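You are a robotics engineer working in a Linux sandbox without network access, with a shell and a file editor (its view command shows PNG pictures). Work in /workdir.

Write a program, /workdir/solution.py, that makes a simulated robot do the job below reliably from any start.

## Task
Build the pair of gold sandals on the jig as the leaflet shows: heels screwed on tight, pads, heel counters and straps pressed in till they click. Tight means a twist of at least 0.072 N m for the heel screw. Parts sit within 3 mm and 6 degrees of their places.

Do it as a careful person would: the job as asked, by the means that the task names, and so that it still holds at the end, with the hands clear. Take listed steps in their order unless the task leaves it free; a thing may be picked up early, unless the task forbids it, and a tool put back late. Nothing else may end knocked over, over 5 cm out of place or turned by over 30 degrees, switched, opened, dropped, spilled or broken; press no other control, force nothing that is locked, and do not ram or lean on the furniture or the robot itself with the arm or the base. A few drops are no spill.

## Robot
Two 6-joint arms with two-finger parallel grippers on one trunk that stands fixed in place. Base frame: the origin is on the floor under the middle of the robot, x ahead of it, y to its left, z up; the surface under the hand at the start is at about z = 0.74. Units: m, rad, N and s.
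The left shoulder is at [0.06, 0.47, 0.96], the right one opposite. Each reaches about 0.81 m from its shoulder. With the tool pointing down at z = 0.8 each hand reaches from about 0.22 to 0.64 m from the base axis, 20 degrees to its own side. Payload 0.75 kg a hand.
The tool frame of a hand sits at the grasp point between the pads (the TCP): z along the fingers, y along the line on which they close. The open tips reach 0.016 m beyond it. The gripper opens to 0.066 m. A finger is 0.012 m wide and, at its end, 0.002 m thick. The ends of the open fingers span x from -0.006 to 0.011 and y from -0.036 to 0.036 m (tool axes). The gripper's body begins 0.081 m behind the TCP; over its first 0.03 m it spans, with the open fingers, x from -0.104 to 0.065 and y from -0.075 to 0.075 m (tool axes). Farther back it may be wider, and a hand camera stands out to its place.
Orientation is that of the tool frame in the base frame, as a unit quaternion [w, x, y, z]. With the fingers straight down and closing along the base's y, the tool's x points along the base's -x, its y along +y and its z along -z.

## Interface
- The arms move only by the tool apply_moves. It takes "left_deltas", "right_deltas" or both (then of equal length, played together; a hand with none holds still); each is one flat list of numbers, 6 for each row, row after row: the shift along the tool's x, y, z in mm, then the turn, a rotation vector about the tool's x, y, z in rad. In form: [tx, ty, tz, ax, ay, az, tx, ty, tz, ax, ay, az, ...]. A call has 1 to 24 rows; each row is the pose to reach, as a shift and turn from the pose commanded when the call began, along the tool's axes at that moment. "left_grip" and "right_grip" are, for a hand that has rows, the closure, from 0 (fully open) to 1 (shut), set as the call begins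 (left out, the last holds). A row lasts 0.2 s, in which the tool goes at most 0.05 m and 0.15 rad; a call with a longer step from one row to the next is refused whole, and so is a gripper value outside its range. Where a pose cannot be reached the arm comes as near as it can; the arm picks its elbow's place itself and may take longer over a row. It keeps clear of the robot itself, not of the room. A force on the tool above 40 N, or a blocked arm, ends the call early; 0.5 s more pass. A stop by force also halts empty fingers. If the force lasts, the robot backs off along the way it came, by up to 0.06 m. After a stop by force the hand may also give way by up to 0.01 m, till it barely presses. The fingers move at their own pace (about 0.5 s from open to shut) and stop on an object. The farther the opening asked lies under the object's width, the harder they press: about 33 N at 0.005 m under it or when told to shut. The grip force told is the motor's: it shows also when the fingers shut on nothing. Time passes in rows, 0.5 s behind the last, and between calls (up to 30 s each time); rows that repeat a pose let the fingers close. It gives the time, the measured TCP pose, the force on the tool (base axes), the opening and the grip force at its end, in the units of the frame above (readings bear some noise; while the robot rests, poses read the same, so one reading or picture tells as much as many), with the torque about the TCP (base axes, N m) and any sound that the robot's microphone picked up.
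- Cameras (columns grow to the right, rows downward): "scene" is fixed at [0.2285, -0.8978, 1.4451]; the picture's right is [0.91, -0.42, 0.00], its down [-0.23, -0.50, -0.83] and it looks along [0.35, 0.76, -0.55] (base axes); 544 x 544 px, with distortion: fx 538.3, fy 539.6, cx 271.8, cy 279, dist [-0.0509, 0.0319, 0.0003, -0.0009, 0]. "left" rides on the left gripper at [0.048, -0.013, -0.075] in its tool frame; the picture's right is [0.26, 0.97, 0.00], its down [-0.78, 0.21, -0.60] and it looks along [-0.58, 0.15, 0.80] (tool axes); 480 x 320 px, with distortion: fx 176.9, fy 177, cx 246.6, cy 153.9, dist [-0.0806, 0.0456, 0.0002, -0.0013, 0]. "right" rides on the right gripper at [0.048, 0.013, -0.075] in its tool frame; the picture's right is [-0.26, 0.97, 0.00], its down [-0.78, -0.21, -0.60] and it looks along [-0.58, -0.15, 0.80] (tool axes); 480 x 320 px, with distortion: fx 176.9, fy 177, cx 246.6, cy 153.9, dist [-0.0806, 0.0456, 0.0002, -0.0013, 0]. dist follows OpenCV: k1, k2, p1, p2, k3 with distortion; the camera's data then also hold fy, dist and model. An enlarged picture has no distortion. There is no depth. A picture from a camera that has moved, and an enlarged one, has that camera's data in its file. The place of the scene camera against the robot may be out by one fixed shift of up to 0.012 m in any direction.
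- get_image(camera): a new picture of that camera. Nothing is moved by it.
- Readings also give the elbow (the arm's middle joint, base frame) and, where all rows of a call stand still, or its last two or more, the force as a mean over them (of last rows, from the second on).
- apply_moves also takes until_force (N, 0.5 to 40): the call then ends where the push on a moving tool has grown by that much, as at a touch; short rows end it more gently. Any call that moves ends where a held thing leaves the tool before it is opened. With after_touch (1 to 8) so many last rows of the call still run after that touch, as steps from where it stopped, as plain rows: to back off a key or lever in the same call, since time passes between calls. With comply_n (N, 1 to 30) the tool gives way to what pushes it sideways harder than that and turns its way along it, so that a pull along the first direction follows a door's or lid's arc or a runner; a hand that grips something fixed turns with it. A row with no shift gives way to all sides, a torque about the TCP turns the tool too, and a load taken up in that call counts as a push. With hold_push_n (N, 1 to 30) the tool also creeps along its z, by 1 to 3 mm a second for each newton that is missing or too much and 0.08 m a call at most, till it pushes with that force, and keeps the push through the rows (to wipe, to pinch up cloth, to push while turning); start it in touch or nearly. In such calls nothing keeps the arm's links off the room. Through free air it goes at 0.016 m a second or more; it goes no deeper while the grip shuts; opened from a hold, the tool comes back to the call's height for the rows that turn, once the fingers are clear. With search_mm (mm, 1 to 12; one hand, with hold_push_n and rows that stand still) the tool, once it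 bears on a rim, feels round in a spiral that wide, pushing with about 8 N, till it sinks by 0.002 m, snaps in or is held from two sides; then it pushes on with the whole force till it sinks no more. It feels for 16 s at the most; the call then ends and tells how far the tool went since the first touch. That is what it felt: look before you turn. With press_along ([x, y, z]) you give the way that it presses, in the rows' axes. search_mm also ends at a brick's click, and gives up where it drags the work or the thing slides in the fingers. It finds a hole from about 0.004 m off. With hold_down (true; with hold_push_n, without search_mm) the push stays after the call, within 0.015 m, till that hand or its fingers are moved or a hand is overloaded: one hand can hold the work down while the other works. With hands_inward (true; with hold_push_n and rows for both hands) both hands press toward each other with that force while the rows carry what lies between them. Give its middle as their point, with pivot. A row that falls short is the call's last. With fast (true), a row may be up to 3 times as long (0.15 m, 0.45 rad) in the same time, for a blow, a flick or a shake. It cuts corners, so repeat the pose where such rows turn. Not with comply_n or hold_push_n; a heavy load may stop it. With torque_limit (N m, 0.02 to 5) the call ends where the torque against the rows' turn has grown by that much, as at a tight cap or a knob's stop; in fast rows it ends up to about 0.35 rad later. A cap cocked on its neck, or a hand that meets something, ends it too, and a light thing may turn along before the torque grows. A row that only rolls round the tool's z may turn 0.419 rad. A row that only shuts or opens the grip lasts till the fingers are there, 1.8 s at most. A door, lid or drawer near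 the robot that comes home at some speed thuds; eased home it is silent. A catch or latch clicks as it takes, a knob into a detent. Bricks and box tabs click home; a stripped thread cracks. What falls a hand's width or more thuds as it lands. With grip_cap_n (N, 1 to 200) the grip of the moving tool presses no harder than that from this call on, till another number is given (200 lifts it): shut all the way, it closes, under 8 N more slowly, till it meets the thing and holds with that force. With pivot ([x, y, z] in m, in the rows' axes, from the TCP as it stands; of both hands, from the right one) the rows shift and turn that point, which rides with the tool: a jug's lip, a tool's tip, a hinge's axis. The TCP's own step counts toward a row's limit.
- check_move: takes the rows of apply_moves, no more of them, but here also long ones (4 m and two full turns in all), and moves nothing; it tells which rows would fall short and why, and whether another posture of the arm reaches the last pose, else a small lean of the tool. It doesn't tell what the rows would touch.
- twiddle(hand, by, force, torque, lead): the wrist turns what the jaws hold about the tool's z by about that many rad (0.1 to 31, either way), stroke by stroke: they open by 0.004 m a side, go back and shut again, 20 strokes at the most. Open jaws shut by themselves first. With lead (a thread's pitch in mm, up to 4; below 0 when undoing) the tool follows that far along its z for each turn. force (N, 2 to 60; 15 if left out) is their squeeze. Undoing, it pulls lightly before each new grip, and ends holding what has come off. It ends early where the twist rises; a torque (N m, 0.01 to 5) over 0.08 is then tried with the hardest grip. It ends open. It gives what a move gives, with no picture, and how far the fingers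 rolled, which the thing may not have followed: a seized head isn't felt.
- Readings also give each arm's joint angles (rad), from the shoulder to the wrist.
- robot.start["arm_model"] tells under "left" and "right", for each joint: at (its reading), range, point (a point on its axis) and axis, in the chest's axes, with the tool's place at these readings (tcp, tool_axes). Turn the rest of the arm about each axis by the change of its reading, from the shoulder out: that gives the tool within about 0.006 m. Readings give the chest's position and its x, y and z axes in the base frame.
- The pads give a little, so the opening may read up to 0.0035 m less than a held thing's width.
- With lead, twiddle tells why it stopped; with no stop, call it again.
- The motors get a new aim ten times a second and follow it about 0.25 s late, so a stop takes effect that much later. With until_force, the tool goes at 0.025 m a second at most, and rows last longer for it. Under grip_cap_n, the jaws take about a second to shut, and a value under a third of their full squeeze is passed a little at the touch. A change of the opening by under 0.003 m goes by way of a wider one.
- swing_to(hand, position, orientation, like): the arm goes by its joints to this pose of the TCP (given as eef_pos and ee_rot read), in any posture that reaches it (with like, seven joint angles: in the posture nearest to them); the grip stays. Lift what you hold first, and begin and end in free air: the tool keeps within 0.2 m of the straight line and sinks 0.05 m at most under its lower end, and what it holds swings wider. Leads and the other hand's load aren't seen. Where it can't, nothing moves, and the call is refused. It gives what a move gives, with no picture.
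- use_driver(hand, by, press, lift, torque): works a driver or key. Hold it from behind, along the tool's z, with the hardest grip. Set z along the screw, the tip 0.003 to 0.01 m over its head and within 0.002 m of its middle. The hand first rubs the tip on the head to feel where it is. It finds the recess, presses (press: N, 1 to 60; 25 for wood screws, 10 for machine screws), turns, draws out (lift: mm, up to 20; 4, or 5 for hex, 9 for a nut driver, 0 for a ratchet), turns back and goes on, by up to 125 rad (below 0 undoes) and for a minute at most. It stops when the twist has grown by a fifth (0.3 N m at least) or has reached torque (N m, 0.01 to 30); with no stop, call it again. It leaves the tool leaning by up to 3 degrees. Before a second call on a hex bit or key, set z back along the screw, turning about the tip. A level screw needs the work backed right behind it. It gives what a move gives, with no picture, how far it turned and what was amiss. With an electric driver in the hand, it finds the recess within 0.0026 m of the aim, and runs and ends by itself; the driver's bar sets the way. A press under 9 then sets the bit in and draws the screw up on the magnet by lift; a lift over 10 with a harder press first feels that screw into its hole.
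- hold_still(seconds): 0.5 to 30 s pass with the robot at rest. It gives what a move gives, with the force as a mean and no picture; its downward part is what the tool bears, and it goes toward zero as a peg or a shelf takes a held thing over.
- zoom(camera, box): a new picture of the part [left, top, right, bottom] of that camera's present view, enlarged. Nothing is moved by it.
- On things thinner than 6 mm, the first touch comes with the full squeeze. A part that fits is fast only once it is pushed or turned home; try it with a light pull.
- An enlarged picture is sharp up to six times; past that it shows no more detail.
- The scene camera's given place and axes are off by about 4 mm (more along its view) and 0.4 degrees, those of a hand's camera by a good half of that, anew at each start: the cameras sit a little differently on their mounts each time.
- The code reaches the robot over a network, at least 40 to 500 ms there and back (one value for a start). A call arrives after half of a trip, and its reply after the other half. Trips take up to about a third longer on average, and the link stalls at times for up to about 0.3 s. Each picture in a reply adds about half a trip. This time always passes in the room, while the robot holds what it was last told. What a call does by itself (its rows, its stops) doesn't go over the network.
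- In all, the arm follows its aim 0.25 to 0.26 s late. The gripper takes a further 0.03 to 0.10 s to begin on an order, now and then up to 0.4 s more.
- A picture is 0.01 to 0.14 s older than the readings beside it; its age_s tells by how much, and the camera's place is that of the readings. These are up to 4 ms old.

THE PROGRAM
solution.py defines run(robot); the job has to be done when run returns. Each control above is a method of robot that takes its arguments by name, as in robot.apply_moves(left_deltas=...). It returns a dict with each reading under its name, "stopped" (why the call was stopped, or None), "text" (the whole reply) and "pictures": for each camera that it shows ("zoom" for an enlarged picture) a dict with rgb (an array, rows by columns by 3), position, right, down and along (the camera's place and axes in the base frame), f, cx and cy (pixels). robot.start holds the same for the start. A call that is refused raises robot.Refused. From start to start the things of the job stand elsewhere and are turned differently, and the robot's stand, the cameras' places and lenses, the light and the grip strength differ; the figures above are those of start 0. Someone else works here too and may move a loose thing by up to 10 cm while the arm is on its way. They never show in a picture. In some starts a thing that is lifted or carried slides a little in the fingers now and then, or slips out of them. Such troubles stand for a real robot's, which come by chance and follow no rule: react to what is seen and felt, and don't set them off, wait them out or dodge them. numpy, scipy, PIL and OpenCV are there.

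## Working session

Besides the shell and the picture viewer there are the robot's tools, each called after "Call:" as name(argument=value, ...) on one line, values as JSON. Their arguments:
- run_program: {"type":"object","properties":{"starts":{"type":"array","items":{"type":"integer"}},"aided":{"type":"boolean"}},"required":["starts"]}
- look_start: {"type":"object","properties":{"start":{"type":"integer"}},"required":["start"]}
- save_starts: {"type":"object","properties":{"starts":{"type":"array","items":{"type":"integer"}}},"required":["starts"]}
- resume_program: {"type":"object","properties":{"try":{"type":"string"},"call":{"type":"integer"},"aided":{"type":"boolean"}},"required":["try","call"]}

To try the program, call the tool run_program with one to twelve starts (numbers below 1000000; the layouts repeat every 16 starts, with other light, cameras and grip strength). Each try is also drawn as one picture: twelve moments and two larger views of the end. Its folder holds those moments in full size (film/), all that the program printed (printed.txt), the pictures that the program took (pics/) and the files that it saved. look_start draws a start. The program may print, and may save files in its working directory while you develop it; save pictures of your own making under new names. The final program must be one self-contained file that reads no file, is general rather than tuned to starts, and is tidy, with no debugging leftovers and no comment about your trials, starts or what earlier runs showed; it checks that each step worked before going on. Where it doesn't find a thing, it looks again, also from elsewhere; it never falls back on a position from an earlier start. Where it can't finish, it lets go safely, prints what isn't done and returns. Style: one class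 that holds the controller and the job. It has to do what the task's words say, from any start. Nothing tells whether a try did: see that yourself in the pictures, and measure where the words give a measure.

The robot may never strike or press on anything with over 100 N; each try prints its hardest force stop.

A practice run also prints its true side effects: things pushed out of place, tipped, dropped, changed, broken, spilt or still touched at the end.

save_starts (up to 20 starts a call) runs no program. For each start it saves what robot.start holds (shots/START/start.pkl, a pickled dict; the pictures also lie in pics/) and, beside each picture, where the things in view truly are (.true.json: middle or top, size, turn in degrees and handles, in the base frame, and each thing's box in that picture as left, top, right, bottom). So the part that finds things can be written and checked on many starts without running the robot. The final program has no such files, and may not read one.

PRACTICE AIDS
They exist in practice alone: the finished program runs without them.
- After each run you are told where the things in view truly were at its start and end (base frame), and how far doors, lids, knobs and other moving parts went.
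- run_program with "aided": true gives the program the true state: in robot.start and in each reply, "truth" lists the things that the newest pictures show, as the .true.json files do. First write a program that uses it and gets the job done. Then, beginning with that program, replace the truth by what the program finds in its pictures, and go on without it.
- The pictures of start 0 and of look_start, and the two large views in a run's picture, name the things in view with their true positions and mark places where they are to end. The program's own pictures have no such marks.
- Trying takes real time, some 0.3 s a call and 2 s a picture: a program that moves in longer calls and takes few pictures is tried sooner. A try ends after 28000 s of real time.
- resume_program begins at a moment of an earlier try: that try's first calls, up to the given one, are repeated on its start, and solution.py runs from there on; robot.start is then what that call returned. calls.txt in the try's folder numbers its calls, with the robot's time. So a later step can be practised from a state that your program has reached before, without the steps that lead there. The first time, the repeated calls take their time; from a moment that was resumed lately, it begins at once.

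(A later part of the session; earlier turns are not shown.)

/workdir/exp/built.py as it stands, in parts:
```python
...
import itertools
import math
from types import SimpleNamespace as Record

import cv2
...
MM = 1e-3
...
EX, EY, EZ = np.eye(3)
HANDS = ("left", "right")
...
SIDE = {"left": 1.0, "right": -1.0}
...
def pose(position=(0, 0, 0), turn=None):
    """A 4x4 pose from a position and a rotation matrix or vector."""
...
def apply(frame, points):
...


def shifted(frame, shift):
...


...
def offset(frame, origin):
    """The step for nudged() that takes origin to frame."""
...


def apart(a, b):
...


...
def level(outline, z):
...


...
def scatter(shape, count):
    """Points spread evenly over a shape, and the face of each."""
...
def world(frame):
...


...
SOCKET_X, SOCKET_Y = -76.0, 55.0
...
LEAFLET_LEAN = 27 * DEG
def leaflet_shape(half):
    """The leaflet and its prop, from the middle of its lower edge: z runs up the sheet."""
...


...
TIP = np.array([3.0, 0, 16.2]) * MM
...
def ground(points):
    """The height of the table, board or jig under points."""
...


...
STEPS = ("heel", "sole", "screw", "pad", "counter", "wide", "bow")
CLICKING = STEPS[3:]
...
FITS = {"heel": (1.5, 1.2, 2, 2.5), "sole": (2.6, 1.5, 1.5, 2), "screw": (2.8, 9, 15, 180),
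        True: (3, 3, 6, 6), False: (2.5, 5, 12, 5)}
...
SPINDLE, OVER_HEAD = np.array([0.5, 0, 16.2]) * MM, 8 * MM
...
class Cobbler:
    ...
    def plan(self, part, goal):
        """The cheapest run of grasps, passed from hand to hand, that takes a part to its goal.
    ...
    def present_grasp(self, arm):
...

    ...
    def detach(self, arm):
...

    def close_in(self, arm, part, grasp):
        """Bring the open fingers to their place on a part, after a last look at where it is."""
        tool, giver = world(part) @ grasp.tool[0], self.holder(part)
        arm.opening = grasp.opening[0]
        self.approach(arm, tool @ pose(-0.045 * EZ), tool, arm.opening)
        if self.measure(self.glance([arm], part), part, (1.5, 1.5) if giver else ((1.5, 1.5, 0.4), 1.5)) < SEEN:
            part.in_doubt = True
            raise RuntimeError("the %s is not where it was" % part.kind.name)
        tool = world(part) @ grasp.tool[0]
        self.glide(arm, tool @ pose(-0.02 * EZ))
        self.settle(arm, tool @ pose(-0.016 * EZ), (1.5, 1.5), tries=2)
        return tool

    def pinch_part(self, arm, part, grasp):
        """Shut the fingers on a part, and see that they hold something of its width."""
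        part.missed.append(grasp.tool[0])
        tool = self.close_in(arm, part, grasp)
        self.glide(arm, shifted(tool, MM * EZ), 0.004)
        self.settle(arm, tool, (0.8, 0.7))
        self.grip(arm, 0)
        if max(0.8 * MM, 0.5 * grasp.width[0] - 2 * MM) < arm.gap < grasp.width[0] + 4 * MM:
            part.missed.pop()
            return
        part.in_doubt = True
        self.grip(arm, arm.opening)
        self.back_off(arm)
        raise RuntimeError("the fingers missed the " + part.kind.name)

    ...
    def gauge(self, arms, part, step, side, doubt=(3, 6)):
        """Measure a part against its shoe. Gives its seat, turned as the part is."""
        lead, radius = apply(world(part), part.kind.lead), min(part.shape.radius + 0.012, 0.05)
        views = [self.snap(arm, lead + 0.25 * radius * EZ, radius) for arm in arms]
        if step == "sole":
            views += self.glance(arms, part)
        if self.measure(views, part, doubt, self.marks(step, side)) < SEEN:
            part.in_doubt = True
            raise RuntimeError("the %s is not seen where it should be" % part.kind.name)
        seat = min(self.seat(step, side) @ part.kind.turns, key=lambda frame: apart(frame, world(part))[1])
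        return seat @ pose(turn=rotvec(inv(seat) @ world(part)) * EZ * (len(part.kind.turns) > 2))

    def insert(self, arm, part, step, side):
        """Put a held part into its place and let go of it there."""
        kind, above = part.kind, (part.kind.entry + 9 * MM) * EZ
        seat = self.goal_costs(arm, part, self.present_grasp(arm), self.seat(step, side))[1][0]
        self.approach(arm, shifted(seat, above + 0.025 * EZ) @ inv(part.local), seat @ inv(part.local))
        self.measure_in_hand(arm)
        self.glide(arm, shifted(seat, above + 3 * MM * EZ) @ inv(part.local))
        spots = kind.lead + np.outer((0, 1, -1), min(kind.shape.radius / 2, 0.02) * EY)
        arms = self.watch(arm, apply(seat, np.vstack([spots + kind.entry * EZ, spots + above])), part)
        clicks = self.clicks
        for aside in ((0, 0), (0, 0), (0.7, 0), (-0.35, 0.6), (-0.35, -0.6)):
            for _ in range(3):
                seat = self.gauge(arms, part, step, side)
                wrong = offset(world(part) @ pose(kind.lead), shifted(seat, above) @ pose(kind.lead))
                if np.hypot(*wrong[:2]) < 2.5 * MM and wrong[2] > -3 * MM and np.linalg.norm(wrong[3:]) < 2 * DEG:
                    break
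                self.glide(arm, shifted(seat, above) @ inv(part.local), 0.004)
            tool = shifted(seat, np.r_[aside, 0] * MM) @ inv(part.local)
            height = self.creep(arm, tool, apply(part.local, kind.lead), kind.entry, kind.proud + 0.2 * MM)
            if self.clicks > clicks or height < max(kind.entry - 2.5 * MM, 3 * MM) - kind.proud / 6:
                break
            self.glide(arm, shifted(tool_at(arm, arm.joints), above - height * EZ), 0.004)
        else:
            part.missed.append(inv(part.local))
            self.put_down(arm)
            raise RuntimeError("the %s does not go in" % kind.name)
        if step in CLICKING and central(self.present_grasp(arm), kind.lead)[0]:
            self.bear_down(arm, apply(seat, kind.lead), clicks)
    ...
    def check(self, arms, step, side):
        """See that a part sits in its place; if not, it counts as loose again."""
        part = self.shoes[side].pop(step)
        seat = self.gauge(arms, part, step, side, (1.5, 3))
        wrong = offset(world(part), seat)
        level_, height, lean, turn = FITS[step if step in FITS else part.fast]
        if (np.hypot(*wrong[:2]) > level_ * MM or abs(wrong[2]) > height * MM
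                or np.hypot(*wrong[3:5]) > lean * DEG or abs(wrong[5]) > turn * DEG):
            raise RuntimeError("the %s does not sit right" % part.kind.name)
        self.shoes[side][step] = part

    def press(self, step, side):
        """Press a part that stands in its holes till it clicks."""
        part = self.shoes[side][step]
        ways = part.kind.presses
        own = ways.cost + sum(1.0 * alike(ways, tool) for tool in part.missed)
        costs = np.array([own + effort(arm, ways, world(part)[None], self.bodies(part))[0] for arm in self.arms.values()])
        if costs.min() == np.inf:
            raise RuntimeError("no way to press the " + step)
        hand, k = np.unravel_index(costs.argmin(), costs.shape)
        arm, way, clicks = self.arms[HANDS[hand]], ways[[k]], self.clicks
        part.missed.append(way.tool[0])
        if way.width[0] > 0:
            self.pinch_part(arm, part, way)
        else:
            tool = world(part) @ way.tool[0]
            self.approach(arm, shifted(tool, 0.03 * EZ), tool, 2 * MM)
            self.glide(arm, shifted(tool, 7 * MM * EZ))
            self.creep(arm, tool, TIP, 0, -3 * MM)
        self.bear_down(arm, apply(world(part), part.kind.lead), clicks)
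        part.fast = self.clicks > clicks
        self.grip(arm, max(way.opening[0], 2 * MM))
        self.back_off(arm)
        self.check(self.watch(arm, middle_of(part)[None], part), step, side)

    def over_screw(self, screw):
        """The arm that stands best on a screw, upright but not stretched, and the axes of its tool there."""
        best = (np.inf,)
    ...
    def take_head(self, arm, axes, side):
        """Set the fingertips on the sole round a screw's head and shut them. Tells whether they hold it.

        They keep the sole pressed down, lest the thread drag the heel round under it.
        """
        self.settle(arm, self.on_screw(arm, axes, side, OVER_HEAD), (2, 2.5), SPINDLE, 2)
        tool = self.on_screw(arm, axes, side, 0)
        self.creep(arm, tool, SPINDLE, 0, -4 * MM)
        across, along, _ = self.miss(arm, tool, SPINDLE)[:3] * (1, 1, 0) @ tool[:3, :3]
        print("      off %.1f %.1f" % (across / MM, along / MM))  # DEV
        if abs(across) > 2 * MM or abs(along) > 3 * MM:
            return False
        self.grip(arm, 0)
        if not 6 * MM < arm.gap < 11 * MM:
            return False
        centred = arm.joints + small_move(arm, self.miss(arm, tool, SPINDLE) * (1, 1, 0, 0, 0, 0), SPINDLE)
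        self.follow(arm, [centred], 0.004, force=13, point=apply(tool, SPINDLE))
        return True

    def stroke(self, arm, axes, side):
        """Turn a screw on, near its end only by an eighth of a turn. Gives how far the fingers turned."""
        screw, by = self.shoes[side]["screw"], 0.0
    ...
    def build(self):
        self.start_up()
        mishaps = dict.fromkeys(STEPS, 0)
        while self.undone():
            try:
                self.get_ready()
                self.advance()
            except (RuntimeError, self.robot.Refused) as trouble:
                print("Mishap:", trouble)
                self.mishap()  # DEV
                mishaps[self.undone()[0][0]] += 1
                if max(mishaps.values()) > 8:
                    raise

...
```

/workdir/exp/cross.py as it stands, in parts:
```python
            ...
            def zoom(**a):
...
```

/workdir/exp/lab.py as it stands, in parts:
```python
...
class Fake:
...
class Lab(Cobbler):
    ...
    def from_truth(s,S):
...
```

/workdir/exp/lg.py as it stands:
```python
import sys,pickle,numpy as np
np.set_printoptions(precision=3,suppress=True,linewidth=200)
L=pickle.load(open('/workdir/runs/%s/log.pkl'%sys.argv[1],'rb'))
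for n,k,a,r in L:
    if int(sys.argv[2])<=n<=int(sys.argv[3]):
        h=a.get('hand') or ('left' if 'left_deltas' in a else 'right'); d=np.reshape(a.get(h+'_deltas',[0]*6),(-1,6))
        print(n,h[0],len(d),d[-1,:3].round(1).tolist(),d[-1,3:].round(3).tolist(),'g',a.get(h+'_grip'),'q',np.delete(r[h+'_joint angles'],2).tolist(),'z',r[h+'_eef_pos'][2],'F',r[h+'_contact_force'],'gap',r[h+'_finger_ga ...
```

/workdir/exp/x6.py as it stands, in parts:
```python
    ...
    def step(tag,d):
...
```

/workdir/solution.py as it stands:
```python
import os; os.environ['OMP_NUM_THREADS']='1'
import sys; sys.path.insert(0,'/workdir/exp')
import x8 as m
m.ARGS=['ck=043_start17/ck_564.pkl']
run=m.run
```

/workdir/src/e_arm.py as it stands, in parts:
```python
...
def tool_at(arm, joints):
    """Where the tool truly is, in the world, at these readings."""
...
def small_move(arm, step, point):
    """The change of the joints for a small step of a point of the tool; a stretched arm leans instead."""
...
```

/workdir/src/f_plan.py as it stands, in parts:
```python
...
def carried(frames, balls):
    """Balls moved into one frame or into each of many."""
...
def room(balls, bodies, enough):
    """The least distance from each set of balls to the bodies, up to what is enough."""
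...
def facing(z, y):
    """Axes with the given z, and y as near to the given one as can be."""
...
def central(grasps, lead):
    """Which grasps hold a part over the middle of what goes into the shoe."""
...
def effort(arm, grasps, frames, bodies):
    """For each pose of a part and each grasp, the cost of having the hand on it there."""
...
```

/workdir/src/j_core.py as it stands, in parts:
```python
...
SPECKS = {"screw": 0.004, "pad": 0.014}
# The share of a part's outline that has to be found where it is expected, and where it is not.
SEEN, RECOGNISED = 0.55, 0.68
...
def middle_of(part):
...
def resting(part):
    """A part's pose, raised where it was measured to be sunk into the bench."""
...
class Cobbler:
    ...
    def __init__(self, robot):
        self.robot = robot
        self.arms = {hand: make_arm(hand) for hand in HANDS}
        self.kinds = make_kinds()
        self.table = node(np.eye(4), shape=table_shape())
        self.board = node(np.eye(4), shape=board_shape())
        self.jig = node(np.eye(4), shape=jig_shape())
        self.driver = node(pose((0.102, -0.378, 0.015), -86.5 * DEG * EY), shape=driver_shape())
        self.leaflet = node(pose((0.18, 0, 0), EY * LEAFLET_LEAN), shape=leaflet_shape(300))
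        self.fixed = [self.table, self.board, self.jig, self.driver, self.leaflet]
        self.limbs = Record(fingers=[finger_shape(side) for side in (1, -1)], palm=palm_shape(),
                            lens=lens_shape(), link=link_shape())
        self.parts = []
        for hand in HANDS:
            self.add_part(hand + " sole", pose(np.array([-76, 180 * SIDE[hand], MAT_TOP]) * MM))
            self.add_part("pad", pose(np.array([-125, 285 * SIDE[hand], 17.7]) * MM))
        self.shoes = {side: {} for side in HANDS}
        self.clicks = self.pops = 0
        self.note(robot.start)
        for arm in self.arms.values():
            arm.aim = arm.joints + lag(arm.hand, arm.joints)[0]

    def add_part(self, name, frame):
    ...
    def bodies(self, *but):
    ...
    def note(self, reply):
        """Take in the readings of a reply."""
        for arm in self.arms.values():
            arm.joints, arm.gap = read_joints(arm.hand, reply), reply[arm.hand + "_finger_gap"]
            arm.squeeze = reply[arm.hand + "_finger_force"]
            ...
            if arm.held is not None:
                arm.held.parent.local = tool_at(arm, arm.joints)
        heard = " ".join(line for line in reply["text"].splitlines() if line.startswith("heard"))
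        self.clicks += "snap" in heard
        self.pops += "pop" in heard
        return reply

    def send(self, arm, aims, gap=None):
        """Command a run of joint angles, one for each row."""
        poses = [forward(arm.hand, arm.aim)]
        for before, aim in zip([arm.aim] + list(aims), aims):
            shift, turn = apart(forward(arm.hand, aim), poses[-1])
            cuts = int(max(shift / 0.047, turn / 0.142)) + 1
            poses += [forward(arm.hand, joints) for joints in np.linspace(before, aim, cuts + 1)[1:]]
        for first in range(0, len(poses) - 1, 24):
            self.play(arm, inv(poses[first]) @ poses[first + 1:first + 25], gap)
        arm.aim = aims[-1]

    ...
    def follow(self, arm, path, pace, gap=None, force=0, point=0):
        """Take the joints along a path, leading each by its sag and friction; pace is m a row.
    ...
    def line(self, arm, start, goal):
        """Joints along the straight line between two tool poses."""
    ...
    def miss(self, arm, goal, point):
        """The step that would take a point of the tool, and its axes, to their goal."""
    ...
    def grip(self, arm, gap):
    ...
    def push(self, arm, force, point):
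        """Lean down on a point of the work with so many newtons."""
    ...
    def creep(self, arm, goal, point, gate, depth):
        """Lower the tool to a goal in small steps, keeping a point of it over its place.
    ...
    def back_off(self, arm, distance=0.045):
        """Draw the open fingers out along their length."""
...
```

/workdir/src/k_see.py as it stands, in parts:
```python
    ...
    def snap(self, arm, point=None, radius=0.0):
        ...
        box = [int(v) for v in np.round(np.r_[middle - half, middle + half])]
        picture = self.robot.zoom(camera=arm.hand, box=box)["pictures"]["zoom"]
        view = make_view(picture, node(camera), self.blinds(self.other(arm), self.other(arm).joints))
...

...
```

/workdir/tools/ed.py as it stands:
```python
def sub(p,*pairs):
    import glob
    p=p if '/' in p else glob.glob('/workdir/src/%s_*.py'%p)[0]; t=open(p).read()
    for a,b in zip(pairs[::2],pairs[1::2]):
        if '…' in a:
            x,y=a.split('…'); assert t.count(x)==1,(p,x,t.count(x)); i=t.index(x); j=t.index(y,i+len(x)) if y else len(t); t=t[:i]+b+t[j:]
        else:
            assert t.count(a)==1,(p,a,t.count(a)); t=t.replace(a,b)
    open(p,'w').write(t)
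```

```bash
cd /workdir && for f in $(grep -l "heard: pop\|limit at 40" runs/043_start*/log.txt); do echo $f; grep -B6 -A7 "heard: pop\|Mishap.*limit at 40" $f | sed 's/  */ /g' | cut -c1-170; done | head -90
```

```text
runs/043_start10/log.txt
#963 t1550 meas measure_in_hand 1 0.93 [-0. -0. -0.1 -0.3 -0. 1. ]
#967 t1558 meas gauge 2 0.89 [-1.4 -0.8 -0.2 1.3 0.4 0.8]
#970 t1561 meas gauge 2 0.88 [-0. -0.3 -0.1 -0.3 -0.1 1.4]
 #986 apply_moves: heard: snap
#986 t1579 creep 15 (-0.1 -0.6 4.8|3)(-0.0 -0.6 4.5|1)(-0.1 -0.6 4.3|1)(-0.2 -0.6 3.9|1)(-0.0 -0.4 3.4|2)(0.0 -0.7 3.1|4)(-0.1 -0.4 2.0|1)(-0.1 -0.5 1.6|2)(-0.1 -0.7 0.8|
#987 t1580 push 2 [-0.1 0.1 -0.1] [2.5, -4.2, 5.1]
 #988 apply_moves: heard: pop
#992 t1586 meas gauge 2 0.81 [ 0. 0. -0.8 0.2 0. 2.3]
#992 t1586 sits pad left [-0. -0.2 0.1 -0.1 0.3 -0. ] True ([-75, 57, 74], 87.0, 0)
#992 t1586 STEP pad ['right']
#992 t1586 plan pad 1.2 r29/t0
#994 t1594 meas close_in 1 0.94 [ 0.9 -0.5 -0.1 -0. -0.4 -0. ]
#999 t1605 pinch right pad gap 27.8 of 29.0 33.0 [ 0.8 -1. 0. ]
#1002 t1610 meas measure_in_hand 1 0.87 [-0.7 1. 3. 2.1 1.1 0.7]
--
#1038 t1695 meas measure_in_hand 1 0.79 [ 1.1 0.7 0.4 2.1 0.1 -0.5]
#1040 t1699 meas measure_in_hand 1 0.94 [ 0.1 0.2 -0.2 0.5 -0.2 -0. ]
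#1044 t1706 meas gauge 2 0.94 [-0.9 -0.8 0.5 -0.7 0.3 -0.1]
 #1062 apply_moves: heard: snap
#1062 t1727 creep 17 (0.1 0.6 4.5|3)(0.6 1.4 4.3|2)(0.5 1.3 4.0|2)(-0.1 0.8 3.2|4)(-0.4 -1.0 1.6|2)(-0.2 -0.8 1.2|3)(-0.0 -0.9 1.1|2)(0.0 -1.0 0.9|4)(-0.3 -0.8 0.1|2)
#1063 t1728 push 2 [ 0. 0.1 -0.1] [0.9, 0.0, 2.8]
 #1064 apply_moves: heard: pop
#1068 t1734 meas gauge 2 0.81 [ 0.1 -0.5 -0. 0. 0.4 2.5]
#1068 t1734 sits pad right [ 0.2 -0.3 -0.2 0.5 0.4 -0. ] True ([-75, -53, 74], 90.0, 0)
#1068 t1734 STEP counter ['left', 'right']
#1068 t1734 plan counter 3.6 l54/t34
#1068 t1734 plan counter 0.1 r54/t0
#1068 t1734 plan counter 3.6 l54/t34
#1071 t1746 meas close_in 1 0.91 [ 0.8 0.3 0.2 0.3 -0. 0.6]
runs/043_start13/log.txt
#880 t1342 meas measure_in_hand 1 0.87 [-0.1 -0.5 0.1 -0.4 0.3 0.6]
#882 t1346 meas measure_in_hand 1 0.94 [ 0. -0.1 -0.2 -0.3 -0.1 -0.1]
#886 t1352 meas gauge 2 0.92 [-1.3 0.4 -0.8 1. 0.8 -0.4]
 #899 apply_moves: heard: snap
#899 t1366 creep 12 (0.3 0.1 7.3|3)(0.5 0.3 3.9|4)(0.4 0.1 3.6|4)(0.2 -0.0 3.4|4)(0.1 -0.5 3.1|5)(-0.4 -0.1 1.7|3)(-0.4 -0.2 1.4|3)(-0.5 0.0 1.2|4)(-0.6 -0.2 0.8|2)
#900 t1367 push 2 [-0.2 0. -0.3] [-1.8, 1.6, 2.4]
 #901 apply_moves: heard: pop
#905 t1373 meas gauge 2 0.79 [ 0.7 0.1 -0.4 -0.1 0.5 -2.8]
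#905 t1373 sits pad left [-0. -0.2 -0.1 -0.5 0.5 0. ] True ([-75, 56, 74], -106.0, 0)
#905 t1373 STEP pad ['right']
#905 t1373 plan pad 0.9 r29/t0
#907 t1380 meas close_in 1 0.95 [ 0.4 -0.4 -0.1 0.3 -0.4 0. ]
#913 t1392 pinch right pad gap 28.0 of 29.0 33.5 [-0.7 -0.9 -0.4]
#916 t1397 meas measure_in_hand 1 0.94 [ 1. 0.9 1. -2.5 -2.8 -0.6]
#919 t1406 meas measure_in_hand 1 0.95 [ 0. 0.1 0.1 -0. 0.1 0.2]
#924 t1416 meas gauge 2 0.95 [-0.8 0.1 0.4 -1.1 0.5 0.6]
 #943 apply_moves: heard: snap
#943 t1435 creep 18 (0.3 -1.1 4.2|0)(0.3 -1.0 4.2|1)(0.1 -0.9 4.0|3)(0.0 -0.8 3.6|0)(-0.1 -0.7 3.6|1)(-0.2 -0.5 3.5|2)(-0.1 -0.2 3.4|4)(-0.3 -0.0 3.3|5)(-0.6 0.1 1.1|3)
#944 t1436 push 2 [-0. -0.1 -0.3] [-3.0, -3.0, 0.5]
 #945 apply_moves: heard: pop
#949 t1442 meas gauge 2 0.83 [ 0.4 -0.6 -0.5 0.2 0.2 -2.3]
#949 t1442 sits pad right [ 0.1 -0.3 0.2 -0.2 0.3 0. ] True ([-76, -54, 74], -75.0, 0)
#949 t1442 STEP counter ['left', 'right']
#949 t1442 plan counter 0.3 l54/t0
#949 t1442 plan counter 0.1 r54/t0
#949 t1442 plan counter 0.3 l54/t0
#951 t1449 meas close_in 1 0.91 [ 0.1 -0. -0.2 -0. 0.2 -0.3]
runs/043_start22/log.txt
#777 t1073 push 5 [-0. 0.1 0.1] [-0.1, -2.9, 12.6]
 29.7 0.150 8.2 ([-76, 54, 65], 69.0, 1) (-93.0, 0)
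 32.3 0.080 8.3 ([-76, 55, 65], -75.0, 1) (-94.0, 0)
#785 t1086 meas find_head 2 0.79 [-0.2 -0.5 -0.2 0.1 0. 0. ]
#796 t1096 creep 10 (-1.4 1.6 -0.2|2)(-0.3 0.6 -0.3|4)(-0.2 0.5 -0.4|5)(-0.0 -0.2 -0.3|12)(0.1 -0.4 -0.3|11)(0.2 -0.6 -0.3|9)(0.3 -0.6 -0.4|12)(0.4 -0.8 -0.4|16)(0.6 -0.9
 #797 apply_moves: stopped in row 1 (left hand): the force on the tool passed its limit at 40 N (the readings are from after the stop); the commanded pose is now the meas
Mishap: stopped in row 1 (left hand): the force on the tool passed its limit at 40 N (the readings are from after the stop); the commanded pose is now the measured one
#797 t1097 MISHAP ['advance', 'advance', 'tighten', 'grip', 'send', 'play']
#802 t1106 STEP screw ['left']
#810 t1126 meas find_head 2 0.89 [ 0.3 0.2 -0.1 0.2 -0.1 0. ]
#823 t1140 creep 10 (-3.2 2.2 -0.3|2)(-2.5 0.4 -0.3|11)(-2.4 0.2 -0.2|9)(-2.2 0.1 -0.1|11)(-1.7 -0.3 -0.1|14)(-0.8 -0.9 -0.4|15)(-0.6 -1.3 -0.4|18)(-0.5 -1.4 -0.4|18)(-0.
#825 t1143 push 5 [-0.4 0.5 -0.1] [3.7, -4.8, 13.3]
 35.0 0.051 8.1 ([-75, 54, 65], 140.0, 0) (-92.0, 0)
 35.7 0.091 8.1 ([-75, 54, 65], 101.0, 0) (-92.0, 0)
```

```bash
cd /workdir && for f in runs/043_start{4,7,10,13,17,22}/log.txt; do echo $f; awk '/STEP pad/{p=1} /STEP counter/{p=0} p' $f | grep "heard\|push\|creep\|sits\|plan" | sed 's/  */ /g; s/ t[0-9]* / /; s/apply_moves: //' | awk '/plan/{pl=$5; next} /creep/{n=split($0,a,"("); printf "%s %s creep (%s(%s(%s ", pl,$1,a[n-2],a[n-1],a[n]; next} /sits/{print $0; next} {printf "%s ", $0}' | cut -c1-420; done; grep -l "heard: pop" runs/*/printed.txt runs/*/log.txt
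```

```text
runs/043_start4/log.txt
 #1009 heard: snap r28/t171>l29/t11 #1009 creep (0.3 -0.1 2.9|2)(0.3 -0.2 2.0|2)(-0.0 0.1 0.4|6) #1010 push 2 [ 0. -0.1 -0.1] [6.0, -8.6, 9.1] #1015 sits pad left [ 0.1 0. 0.1 -0.3 0.2 0. ] True ([-76, 57, 74], -100.0, 0)
 #1057 heard: snap r29/t0 #1057 creep (0.3 0.2 1.4|4)(0.8 0.4 1.0|4)(0.6 0.3 0.4|3) #1058 push 2 [-0. 0. -0.3] [2.7, 0.4, 4.6] #1063 sits pad right [ 0.1 -0.1 0. 0.3 -0.2 0. ] True ([-75, -54, 74], -61.0, 0)
runs/043_start7/log.txt
r28/t90>l29/t11 #933 creep (-0.2 1.3 1.5|2)(-0.1 1.2 1.4|3)(-0.0 1.1 1.3|3)  #934 heard: snap #934 push 2 [ 0.1 -0.2 -0.7] [4.2, -8.6, 5.0] #935 push 2 [-0.1 0.1 -0.1] [4.5, -8.4, 4.7] #940 sits pad left [ 0.1 0.1 0.3 -0. -0.1 0. ] True ([-76, 55, 74], -55.0, 0)
 #1022 heard: snap l28/t105>r29/t0 #1022 creep (-0.4 0.1 1.4|2)(-0.4 0.1 1.3|3)(-0.4 -0.3 0.5|6) #1023 push 2 [-0.1 0. -0. ] [0.5, 0.0, 5.7] #1028 sits pad right [ 0. -0.1 0.1 0.3 0.3 0. ] True ([-77, -54, 74], 127.0, 0)
runs/043_start10/log.txt
 #986 heard: snap r28/t107>l29/t0 #986 creep (-0.1 -0.4 2.0|1)(-0.1 -0.5 1.6|2)(-0.1 -0.7 0.8|4) #987 push 2 [-0.1 0.1 -0.1] [2.5, -4.2, 5.1]  #988 heard: pop #992 sits pad left [-0. -0.2 0.1 -0.1 0.3 -0. ] True ([-75, 57, 74], 87.0, 0)
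 #1062 heard: snap l28/t107>r29/t0 #1062 creep (-0.0 -0.9 1.1|2)(0.0 -1.0 0.9|4)(-0.3 -0.8 0.1|2) #1063 push 2 [ 0. 0.1 -0.1] [0.9, 0.0, 2.8]  #1064 heard: pop #1068 sits pad right [ 0.2 -0.3 -0.2 0.5 0.4 -0. ] True ([-75, -53, 74], 90.0, 0)
runs/043_start13/log.txt
 #899 heard: snap l29/t0 #899 creep (-0.4 -0.2 1.4|3)(-0.5 0.0 1.2|4)(-0.6 -0.2 0.8|2) #900 push 2 [-0.2 0. -0.3] [-1.8, 1.6, 2.4]  #901 heard: pop #905 sits pad left [-0. -0.2 -0.1 -0.5 0.5 0. ] True ([-75, 56, 74], -106.0, 0)
 #943 heard: snap r29/t0 #943 creep (-0.1 -0.2 3.4|4)(-0.3 -0.0 3.3|5)(-0.6 0.1 1.1|3) #944 push 2 [-0. -0.1 -0.3] [-3.0, -3.0, 0.5]  #945 heard: pop #949 sits pad right [ 0.1 -0.3 0.2 -0.2 0.3 0. ] True ([-76, -54, 74], -75.0, 0)
runs/043_start17/log.txt
 #1022 heard: snap l29/t0 #1022 creep (-0.1 0.1 1.1|3)(-0.2 -0.8 1.1|4)(-0.1 -1.1 0.5|3) #1023 push 2 [ 0.1 0.2 -0.2] [1.3, -2.0, 5.5] #1028 sits pad left [ 0.1 -0.1 0.3 0.1 0.3 -0. ] True ([-75, 54, 74], -90.0, 0)
 #1057 heard: snap r29/t0 #1057 creep (-0.1 0.3 1.2|2)(-0.3 0.3 0.7|2)(-0.5 0.3 0.5|-1) #1058 push 2 [-0.2 -0.2 -0.3] [-0.8, -2.0, 2.2] #1063 sits pad right [ 0.1 -0.1 0. 0.3 0. -0. ] True ([-76, -54, 74], -77.0, 0)
runs/043_start22/log.txt
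 #892 heard: snap l29/t0 #892 creep (0.6 -1.8 2.3|3)(0.6 -0.8 1.0|3)(0.7 -0.6 0.8|4) #893 push 2 [-0.4 0.1 -0.4] [1.1, -0.4, 3.0] #898 sits pad left [ 0.1 -0. 0. -0.4 0.5 0. ] True ([-75, 53, 74], -119.0, 0)
 #929 heard: snap r29/t0 #929 creep (0.2 -0.4 1.9|2)(0.0 -0.3 1.6|3)(-0.3 -0.2 0.6|2) #930 push 2 [ 0. 0.1 -0.3] [-0.6, 0.1, 3.1] #935 sits pad right [ 0.2 0.1 -0. 0.6 0.3 0. ] True ([-75, -56, 74], -75.0, 0)
runs/029_start6/printed.txt
runs/043_start10/log.txt
runs/043_start13/log.txt
```

```bash
cd /workdir/exp && python lg.py 043_start22 793 798 | cut -c1-220; python lg.py 043_start13 897 903| cut -c1-220; grep -B6 -A12 "heard: pop" ../runs/029_start6/printed.txt | cut -c1-150 | head -40
```

```text
793 l 1 [-0.3, 0.0, 1.2] [-0.001, -0.001, 0.0] g None q [0.99, 0.518, 1.634, -0.009, 0.958, 2.684] z 0.8263 F [-5.5, 6.3, 9.4] gap 0.0174
794 l 1 [-0.5, 0.1, 1.2] [-0.001, -0.001, 0.0] g None q [0.99, 0.52, 1.634, -0.009, 0.958, 2.684] z 0.8263 F [-6.3, 6.8, 11.6] gap 0.0174
795 l 1 [-0.5, 0.2, 1.2] [-0.001, -0.001, 0.0] g None q [0.99, 0.52, 1.634, -0.009, 0.958, 2.684] z 0.8262 F [-3.9, 4.0, 16.0] gap 0.0174
796 l 1 [-0.6, 0.2, 1.2] [-0.001, -0.002, 0.001] g None q [0.99, 0.52, 1.634, -0.009, 0.956, 2.684] z 0.8262 F [-4.4, 5.0, 18.9] gap 0.0174
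797 l 5 [0.0, 0.0, 0.0] [0.0, 0.0, 0.0] g 1.0 q [0.99, 0.518, 1.634, -0.01, 0.955, 2.686] z 0.8265 F [1.0, -0.1, 1.3] gap 0.0213
798 l 3 [0.0, 0.0, 0.0] [0.0, 0.0, 0.0] g 0.7272727272727273 q [0.99, 0.518, 1.634, -0.01, 0.953, 2.686] z 0.8266 F [-0.9, 1.6, 0.6] gap 0.0183
897 l 1 [-0.1, 0.1, 0.8] [0.0, 0.0, -0.0] g None q [0.915, 0.719, 1.244, 0.075, 1.176, 0.126] z 0.8323 F [-0.3, -1.9, 2.8] gap 0.0275
898 l 1 [-0.0, 0.1, 0.8] [-0.0, 0.001, -0.0] g None q [0.915, 0.719, 1.244, 0.075, 1.176, 0.126] z 0.8321 F [1.0, -1.6, 3.6] gap 0.0275
899 l 1 [-0.1, 0.1, 0.8] [-0.0, 0.0, -0.0] g None q [0.915, 0.721, 1.244, 0.077, 1.175, 0.126] z 0.8318 F [0.4, -2.6, 1.5] gap 0.0275
900 l 2 [-0.1, -2.0, -3.3] [0.005, -0.005, -0.003] g None q [0.915, 0.721, 1.246, 0.077, 1.175, 0.126] z 0.8315 F [-1.8, 1.6, 2.4] gap 0.0275
901 l 3 [0.0, 0.0, 0.0] [0.0, 0.0, 0.0] g 0.36363636363636365 q [0.915, 0.721, 1.244, 0.079, 1.178, 0.126] z 0.8314 F [-2.4, 2.6, 0.8] gap 0.0418
902 l 8 [-2.9, -2.9, -24.9] [0.005, -0.02, 0.005] g None q [0.916, 0.7, 1.229, 0.079, 1.208, 0.129] z 0.8472 F [2.5, -5.3, 0.2] gap 0.0418
903 l 6 [1.2, -2.9, -29.9] [0.002, 0.001, 0.006] g None q [0.915, 0.658, 1.196, 0.082, 1.288, 0.127] z 0.8784 F [2.7, -4.0, 0.3] gap 0.0418
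   #375 apply_moves: heard: snap
  creep (0.7 -0.2 14.6|1) (0.4 0.1 11.9|2) (0.0 -0.7 11.8|2) (-0.1 -1.0 9.9|4) (-0.7 -0.2 7.5|3) (-0.1 -0.0 6.4|2) (-0.7 1.5 3.6|2) (0.2 1.3 3.8|2) (0
CK pad_in call 379
   4 off [ 0.04 -1.11  0.71 -0.14 -0.08  0.33] F [-1.6, 2.7, 12.2] gap 27.7
   8 off [ 0.05 -0.91  0.51 -0.05 -0.11  0.3 ] F [0.5, 0.8, 26.0] gap 27.7
   12 off [-0.05 -0.69 -0.79 -0.01 -0.04  0.33] F [-1.9, 2.8, 29.3] gap 27.8
   #383 apply_moves: heard: pop | stops so far: 1, the hardest at 41 N | stopped in row 4 (left hand): the force on the tool passed its limit at 41 N 
   16 off [ 0.31 -0.43 -2.09  0.19 -0.13  0.11] F [-1.3, 2.5, 2.8] gap 27.7
   #384 apply_moves: heard: snap | stops so far: 1, the hardest at 41 N
    off [ 0.29 -0.51 -1.76  0.17 -0.17  0.15] F [1.0, -2.0, -3.8] gap 27.7
   #385 apply_moves: heard: pop | stops so far: 1, the hardest at 41 N
   #386 apply_moves: stops so far: 1, the hardest at 41 N
  fit pad share 0.86 moved [-0.02  0.7   2.37 -0.54  0.08  0.33] sd [0.05 0.05 0.06]
END [ 0.27  0.2   0.61 -0.37 -0.09  0.49] [([-76, 54, 74], -151.0, 0), ([-125, -285, 21], -90.0, 0)]
CK pad_end call 388
best wide left cost 0.11 w 0.02212 z [ 0. -0. -1.] y [1. 0. 0.]
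   #389 apply_moves: stops so far: 1, the hardest at 41 N
   #391 apply_moves: stops so far: 1, the hardest at 41 N
   #392 apply_moves: stops so far: 1, the hardest at 41 N
  fit wide share 0.96 moved [-0.    0.11  0.2   0.11 -0.3   0.16] sd [0.26 0.26 0.27]
   #394 apply_moves: stops so far: 1, the hardest at 41 N
   #395 apply_moves: stops so far: 1, the hardest at 41 N
   #396 apply_moves: stops so far: 1, the hardest at 41 N
```

```bash
cd /workdir && cat > tmp/e4.py <<'EOF'
import sys; sys.path.insert(0,'tools')
from ed import sub
sub('j','self.clicks = self.pops = 0','self.clicks = 0',
'        heard = " ".join(…    def send(','''        heard = " ".join(line for line in reply["text"].splitlines() if line.startswith("heard"))
        for sound in re.findall("snap|pop", heard):
            self.hear(sound == "snap")
        return reply

    def hear(self, click):
        """A part has clicked in, or popped out again: of those that can have, the nearest to a hand."""
        tips = np.array([apply(tool_at(arm, arm.joints), TIP) for arm in self.arms.values()])
        parts = [part for part in self.parts if part.kind.name in CLICKING and part.fast != click
                 and abs(middle_of(part)[1]) < SOCKET_Y * MM + 0.015]
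        if parts:
            min(parts, key=lambda part: room(level(tips, 0), [part], 1.0)).fast = click
        self.clicks += click

''',
'# The share of a part','''# So many mishaps are borne in one step.
PATIENCE = 12
# The share of a part''')
sub('a','import math\n','import math\nimport re\n')
sub('k','picture = self.robot.zoom(camera=arm.hand, box=box)["pictures"]["zoom"]','picture = self.note(self.robot.zoom(camera=arm.hand, box=box))["pictures"]["zoom"]')
sub('m','''        clicks = self.clicks
        for aside''','''        for aside''','if self.clicks > clicks or height <','if part.fast or height <',
'        if step in CLICKING and central(…    def check(','''        if part.fast or step in CLICKING and central(self.present_grasp(arm), kind.lead)[0]:
            self.bear_down(arm, part)
        self.detach(arm)
        self.shoes[side][step] = part
        part.fast = part.fast or step in ("heel", "sole")
        self.grip(arm, arm.opening)
        self.back_off(arm)
        self.check(arms, step, side)

    def bear_down(self, arm, part):
        """Press on a part harder and harder till it clicks. A light push stays, for letting go."""
        start = tool_at(arm, arm.joints)
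        for force in (2, 5, 8, 11, 14, 17, 20):
            if not part.fast and apart(tool_at(arm, arm.joints), start)[0] < 5 * MM:
                self.push(arm, force, apply(world(part), part.kind.lead))
        self.push(arm, 3.5, apply(world(part), part.kind.lead))

''',
'''        part = self.shoes[side].pop(step)
        seat = self.gauge(arms, part, step, side, (1.5, 3))
        wrong = offset(world(part), seat)
        level_, height, lean, turn = FITS[step if step in FITS else part.fast]
        if (np.hypot(*wrong[:2]) > level_ * MM''','''        part = self.shoes[side].pop(step)
        fast, part.fast = part.fast, False
        seat = self.gauge(arms, part, step, side, (1.5, 3))
        wrong = offset(world(part), seat)
        aside, height, lean, turn = FITS[step if step in FITS else fast]
        if (np.hypot(*wrong[:2]) > aside * MM''',
'''part.kind.name)
        self.shoes[side][step] = part

''','''part.kind.name)
        self.shoes[side][step], part.fast = part, fast

''',
'arm, way, clicks = self.arms[HANDS[hand]], ways[[k]], self.clicks','arm, way = self.arms[HANDS[hand]], ways[[k]]',
'''        self.bear_down(arm, apply(world(part), part.kind.lead), clicks)
        part.fast = self.clicks > clicks
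''','''        self.bear_down(arm, part)
''','''middle_of(part)[None], part), step, side)
''','''middle_of(part)[None], part), step, side)
        if not part.fast:
            raise RuntimeError("the %s has not clicked in" % step)
''',
'''        self.grip(arm, 0)
        if not 6 * MM < arm.gap < 11 * MM:
            return False
        centred = arm.joints + small_move(arm, self.miss(arm, tool, SPINDLE) * (1, 1, 0, 0, 0, 0), SPINDLE)
        self.follow(arm, [centred], 0.004, force=13, point=apply(tool, SPINDLE))
        return True
''','''        centred = arm.joints + small_move(arm, self.miss(arm, tool, SPINDLE) * (1, 1, 0, 0, 0, 0), SPINDLE)
        self.follow(arm, [centred], 0.004, force=8, point=apply(tool, SPINDLE))
        self.grip(arm, 0)
        self.follow(arm, [centred], 0.004, force=13, point=apply(tool, SPINDLE))
        return 6 * MM < arm.gap < 11 * MM
''','if max(mishaps.values()) > 8:','if max(mishaps.values()) > PATIENCE:')
EOF
python tmp/e4.py; python tools/build.py; grep -B3 -A25 "Mishap: the screw does not sit right" runs/043_start3/log.txt | sed 's/  */ /g' | cut -c1-150 | head -50
```

```text
#433 t598 creep 18 (0.7 0.1 15.9|2)(0.9 -0.1 15.9|1)(0.8 0.1 15.6|2)(0.6 -0.1 14.4|2)(-1.7 1.0 8.4|2)(-1.7 0.9 8.2|1)(-1.7 0.9 8.2|0)(-1.6 0.7 7.1|2)(
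#438 t603 meas gauge 2 0.71 [-1.7 2.2 -0.1 1.3 0.6 -0.3]
#438 t603 sits screw right [-1.4 1.7 6.7 1.1 0.3 0. ] False ([-75, -55, 69], -36.0, 0)
Mishap: the screw does not sit right
#438 t603 MISHAP ['advance', 'advance', 'insert', 'check']
#438 t603 STEP screw ['left', 'right']
#438 t603 plan screw 0.4 l9/t11
#438 t603 plan screw 0.2 r9/t0
#438 t603 plan screw 0.4 l9/t11
#440 t615 meas close_in 1 0.87 [-0.5 0.9 0.1 -0. -0.3 0. ]
#451 t631 pinch left screw gap 7.8 of 9.0 30.9 [-1. 0.7 -1.1]
#454 t636 meas measure_in_hand 1 0.89 [-0.3 0. 1.3 2. -0.1 0.1]
#456 t641 meas measure_in_hand 1 0.84 [-0.2 0.2 0.5 -0.1 -0. 0.8]
#460 t645 meas gauge 2 0.84 [-0.8 0.4 -0.1 0.3 -0.6 -3. ]
#483 t664 creep 22 (-0.3 -0.3 12.5|1)(-0.4 -0.1 12.2|1)(-0.1 -0.4 12.0|2)(-0.3 0.0 10.5|1)(-0.2 -0.3 10.4|2)(-0.4 -0.2 9.2|2)(-0.2 -0.7 7.7|2)(-0.1 -0
#488 t670 meas gauge 2 0.84 [-0.2 0.5 -0.1 -0.4 -0.3 0.8]
#488 t670 sits screw left [ 0.1 -0.7 4.4 -0.7 -0.3 -0. ] False ([-76, 55, 69], -34.0, 0)
#488 t670 STEP screw ['left', 'right']
#495 t687 meas find_head 2 0.84 [ 0. 0.6 -0. 0.1 0. 0. ]
#507 t700 creep 9 (-0.9 0.7 10.4|0)(-0.0 0.6 9.1|3)(-0.1 0.3 6.6|2)(-0.4 0.1 4.3|2)(0.6 -0.2 3.8|1)(0.5 -0.2 3.6|0)(0.5 -0.3 3.5|1)(-0.4 0.1 2.7|2)(-0
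#509 t702 push 5 [-0.2 -0.4 -0.1] [7.1, 10.1, 12.4]
 2.8 0.017 7.8 ([-78, 54, 69], 166.0, 3) (-90.0, 3)
 5.4 0.002 7.8 ([-76, 55, 68], 17.0, 1) (-90.0, 0)
#517 t715 meas find_head 2 0.83 [-0.4 -0.2 -0.1 0.1 0.1 0. ]
#520 t720 creep 0 
#522 t722 push 5 [-0.1 -0.4 -0.2] [2.0, 1.8, 9.9]
 8.2 0.051 8.1 ([-81, 51, 70], -146.0, 7) (-92.0, 7)
 10.8 -0.001 8.1 ([-79, 55, 69], 65.0, 4) (-94.0, 3)
#530 t735 meas find_head 2 0.48 [0. 0. 0. 0. 0. 0.]
```

```bash
cd /workdir && cat > tmp/e5.py <<'EOF'
import sys; sys.path.insert(0,'tools')
from ed import sub
sub('j','# How far a part may be out…# The point between','''# How far a part that has not clicked may be out: level and in height (mm), in lean and in turn (degrees).
FITS = {"heel": (1.5, 1.2, 2, 2.5), "sole": (2.6, 1.5, 1.5, 2), "screw": (2.8, 9, 15, 180),
        **dict.fromkeys(CLICKING, (2.5, 5, 12, 5))}
''')
sub('m','''        part = self.shoes[side].pop(step)
        fast, part.fast = part.fast, False
''','''        if step in CLICKING and self.shoes[side][step].fast:
            self.shoes[side][step].local = self.nearest_seat(self.shoes[side][step], step, side)
            return
        part = self.shoes[side].pop(step)
''','FITS[step if step in FITS else fast]','FITS[step]',
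'self.shoes[side][step], part.fast = part, fast','self.shoes[side][step], part.fast = part, step in ("heel", "sole")',
'''        part.fast = part.fast or step in ("heel", "sole")
''','',
'''See that a part sits in its place; if not, it counts as loose again.''','''See that a part has clicked or at least sits in its place; if not, it counts as loose again.''',
'''        seat = min(self.seat(step, side) @ part.kind.turns, key''','''        return self.nearest_seat(part, step, side)

    def nearest_seat(self, part, step, side):
        seat = min(self.seat(step, side) @ part.kind.turns, key''',
'self.creep(arm, tool, SPINDLE, 0, -4 * MM)','self.creep(arm, tool, SPINDLE, 2 * MM, -4 * MM)')
EOF
python tmp/e5.py; grep -n -A8 "def truths" exp/dev.py; cat > exp/drops.py <<'EOF'
# drops.py N seed: planner over random rest poses
from lab import *
s=Lab(Fake(0)); rng=np.random.default_rng(int(sys.argv[2]))
def rests(shape):
    H=ConvexHull(shape.points); com=scatter(shape,3000)[0].mean(0); E=H.equations; out=[]
    for e in E[np.unique(E.round(2)[:,:3],axis=0,return_index=True)[1]]:
        on=shape.points[np.abs(shape.points@e[:3]+e[3])<.1*MM]; R=facing(-e[:3],EY+.01*EX+.02*EZ).T; p=(on@R.T)[:,:2]
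        try: m=-(ConvexHull(p).equations@np.r_[(R@com)[:2],1]).max()
        except Exception: continue
        h=-(com@e[:3]+e[3])
        if m>0.02*h: out.append((pose(-e[3]*EZ,R),min(m/h,.5)))
    return out
R={n:rests(k.shape) for n,k in s.kinds.items()}; res=[]
for it in range(int(sys.argv[1])):
    S=int(rng.integers(16)); n=rng.choice(sys.argv[3].split(',') if len(sys.argv)>3 else STEPS); side=rng.choice(HANDS); s.from_truth(S); s.leaflet.local=pose((.23,0,0),EY*LEAFLET_LEAN); s.leaflet.shape=leaflet_shape(220)
    s.parts=[p for p in s.parts if STEPS.index(p.kind.name.split()[-1])>STEPS.index(n)]
    for st in STEPS[:STEPS.index(n)]:
        for sd in HANDS: k=sd+' sole' if st=='sole' else st; s.add_part(k,pose((-.076,.055*SIDE[sd],.017))@s.kinds[k].seat)
    k=side+' sole' if n=='sole' else n; w=np.array([r[1] for r in R[k]]); p=s.add_part(k,np.eye(4))
    for _ in range(500):
        i=rng.choice(len(w),p=w/w.sum()); F=pose(turn=EZ*rng.uniform(0,6.3))@R[k][i][0]; xy=np.r_[rng.uniform(-.16,.14),SIDE['left' if n in('heel','screw') else side]*rng.uniform(0,.38),0]
        p.local=shifted(F,xy-apply(F,p.shape.middle)*(1,1,0)+ground(xy)*EZ)
        if room(carried(shifted(p.local,3*MM*EZ),p.shape.balls),s.bodies(p),.01)>0: break
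    G=pose((-.076,.055*SIDE[side],.017))@p.kind.seat; c,run=s.plan(p,G)
    pk=min(effort(a,p.kind.grasps,resting(p)[None],s.bodies(p)).min() for a in s.arms.values()) if c>99 else 0
    print(n,S,side,(middle_of(p)*1e3).round(),p.local[2,:3].round(1),'%.1f'%c,len(run),'pick %.1f'%pk,flush=True)
EOF
python tools/build.py go most=8; cd exp; (nice -n 19 python drops.py 280 1 > ../tmp/drops1.txt 2>&1 &); sleep 45; cat ../tmp/drops1.txt; free -m
```

```text
82:def truths(S):
83-    out={}
84-    for f in glob.glob(f'/workdir/shots/*/pics/000_*.true.json'):
85-        if int(f.split('/')[3])%16!=S%16: continue
86-        for t in json.load(open(f))['things']:
87-            if 'centre' in t: out[(t['name'],)+tuple(np.round(t['centre'],2))]=t
88-    B=np.array([t for t in out.values() if 'board' in t['name']][0]['centre']); B[2]=.74
89-    return B,list(out.values())
pad 7 right [  5. -10.  31.] [-0.8  0.6  0. ] 3.5 1 pick 0.0
bow 15 right [  57. -206.   16.] [-1.   0.   0.2] 9.3 3 pick 0.0
sole 14 right [115. -15.  28.] [-0.2 -0.  -1. ] 8.1 2 pick 0.0
wide 2 right [  92. -194.   18.] [-1.   0.   0.1] 5.4 2 pick 0.0
pad 10 right [ 103. -179.   23.] [-0.8 -0.6  0. ] 2.9 1 pick 0.0
counter 12 left [-153.  256.   30.] [0.2 0.  1. ] 0.3 1 pick 0.0
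bow 7 right [-158. -100.   16.] [1.  0.  0.2] 8.0 3 pick 0.0
pad 13 left [100. 240.  23.] [-0.1 -1.   0. ] 3.1 1 pick 0.0
wide 1 left [139.  92.  41.] [ 0. -0. -1.] 4.7 2 pick 0.0
sole 5 left [94. 47. 38.] [ 0.3 -0.   0.9] inf 0 pick inf
wide 15 right [  92. -148.   18.] [1.  0.  0.1] 8.1 3 pick 0.0
bow 3 right [  -4. -117.   35.] [-0.2 -0.9 -0.2] 2.8 1 pick 0.0
screw 2 right [ 67. 137.  13.] [ 0.8 -0.5  0.1] 3.1 1 pick 0.0
bow 15 right [-9. -6. 43.] [ 0.2 -0.9 -0.2] 8.2 2 pick 0.0
               total        used        free      shared  buff/cache   available
Mem:            3984         441        3408          13         374        3543
Swap:              0           0           0
```

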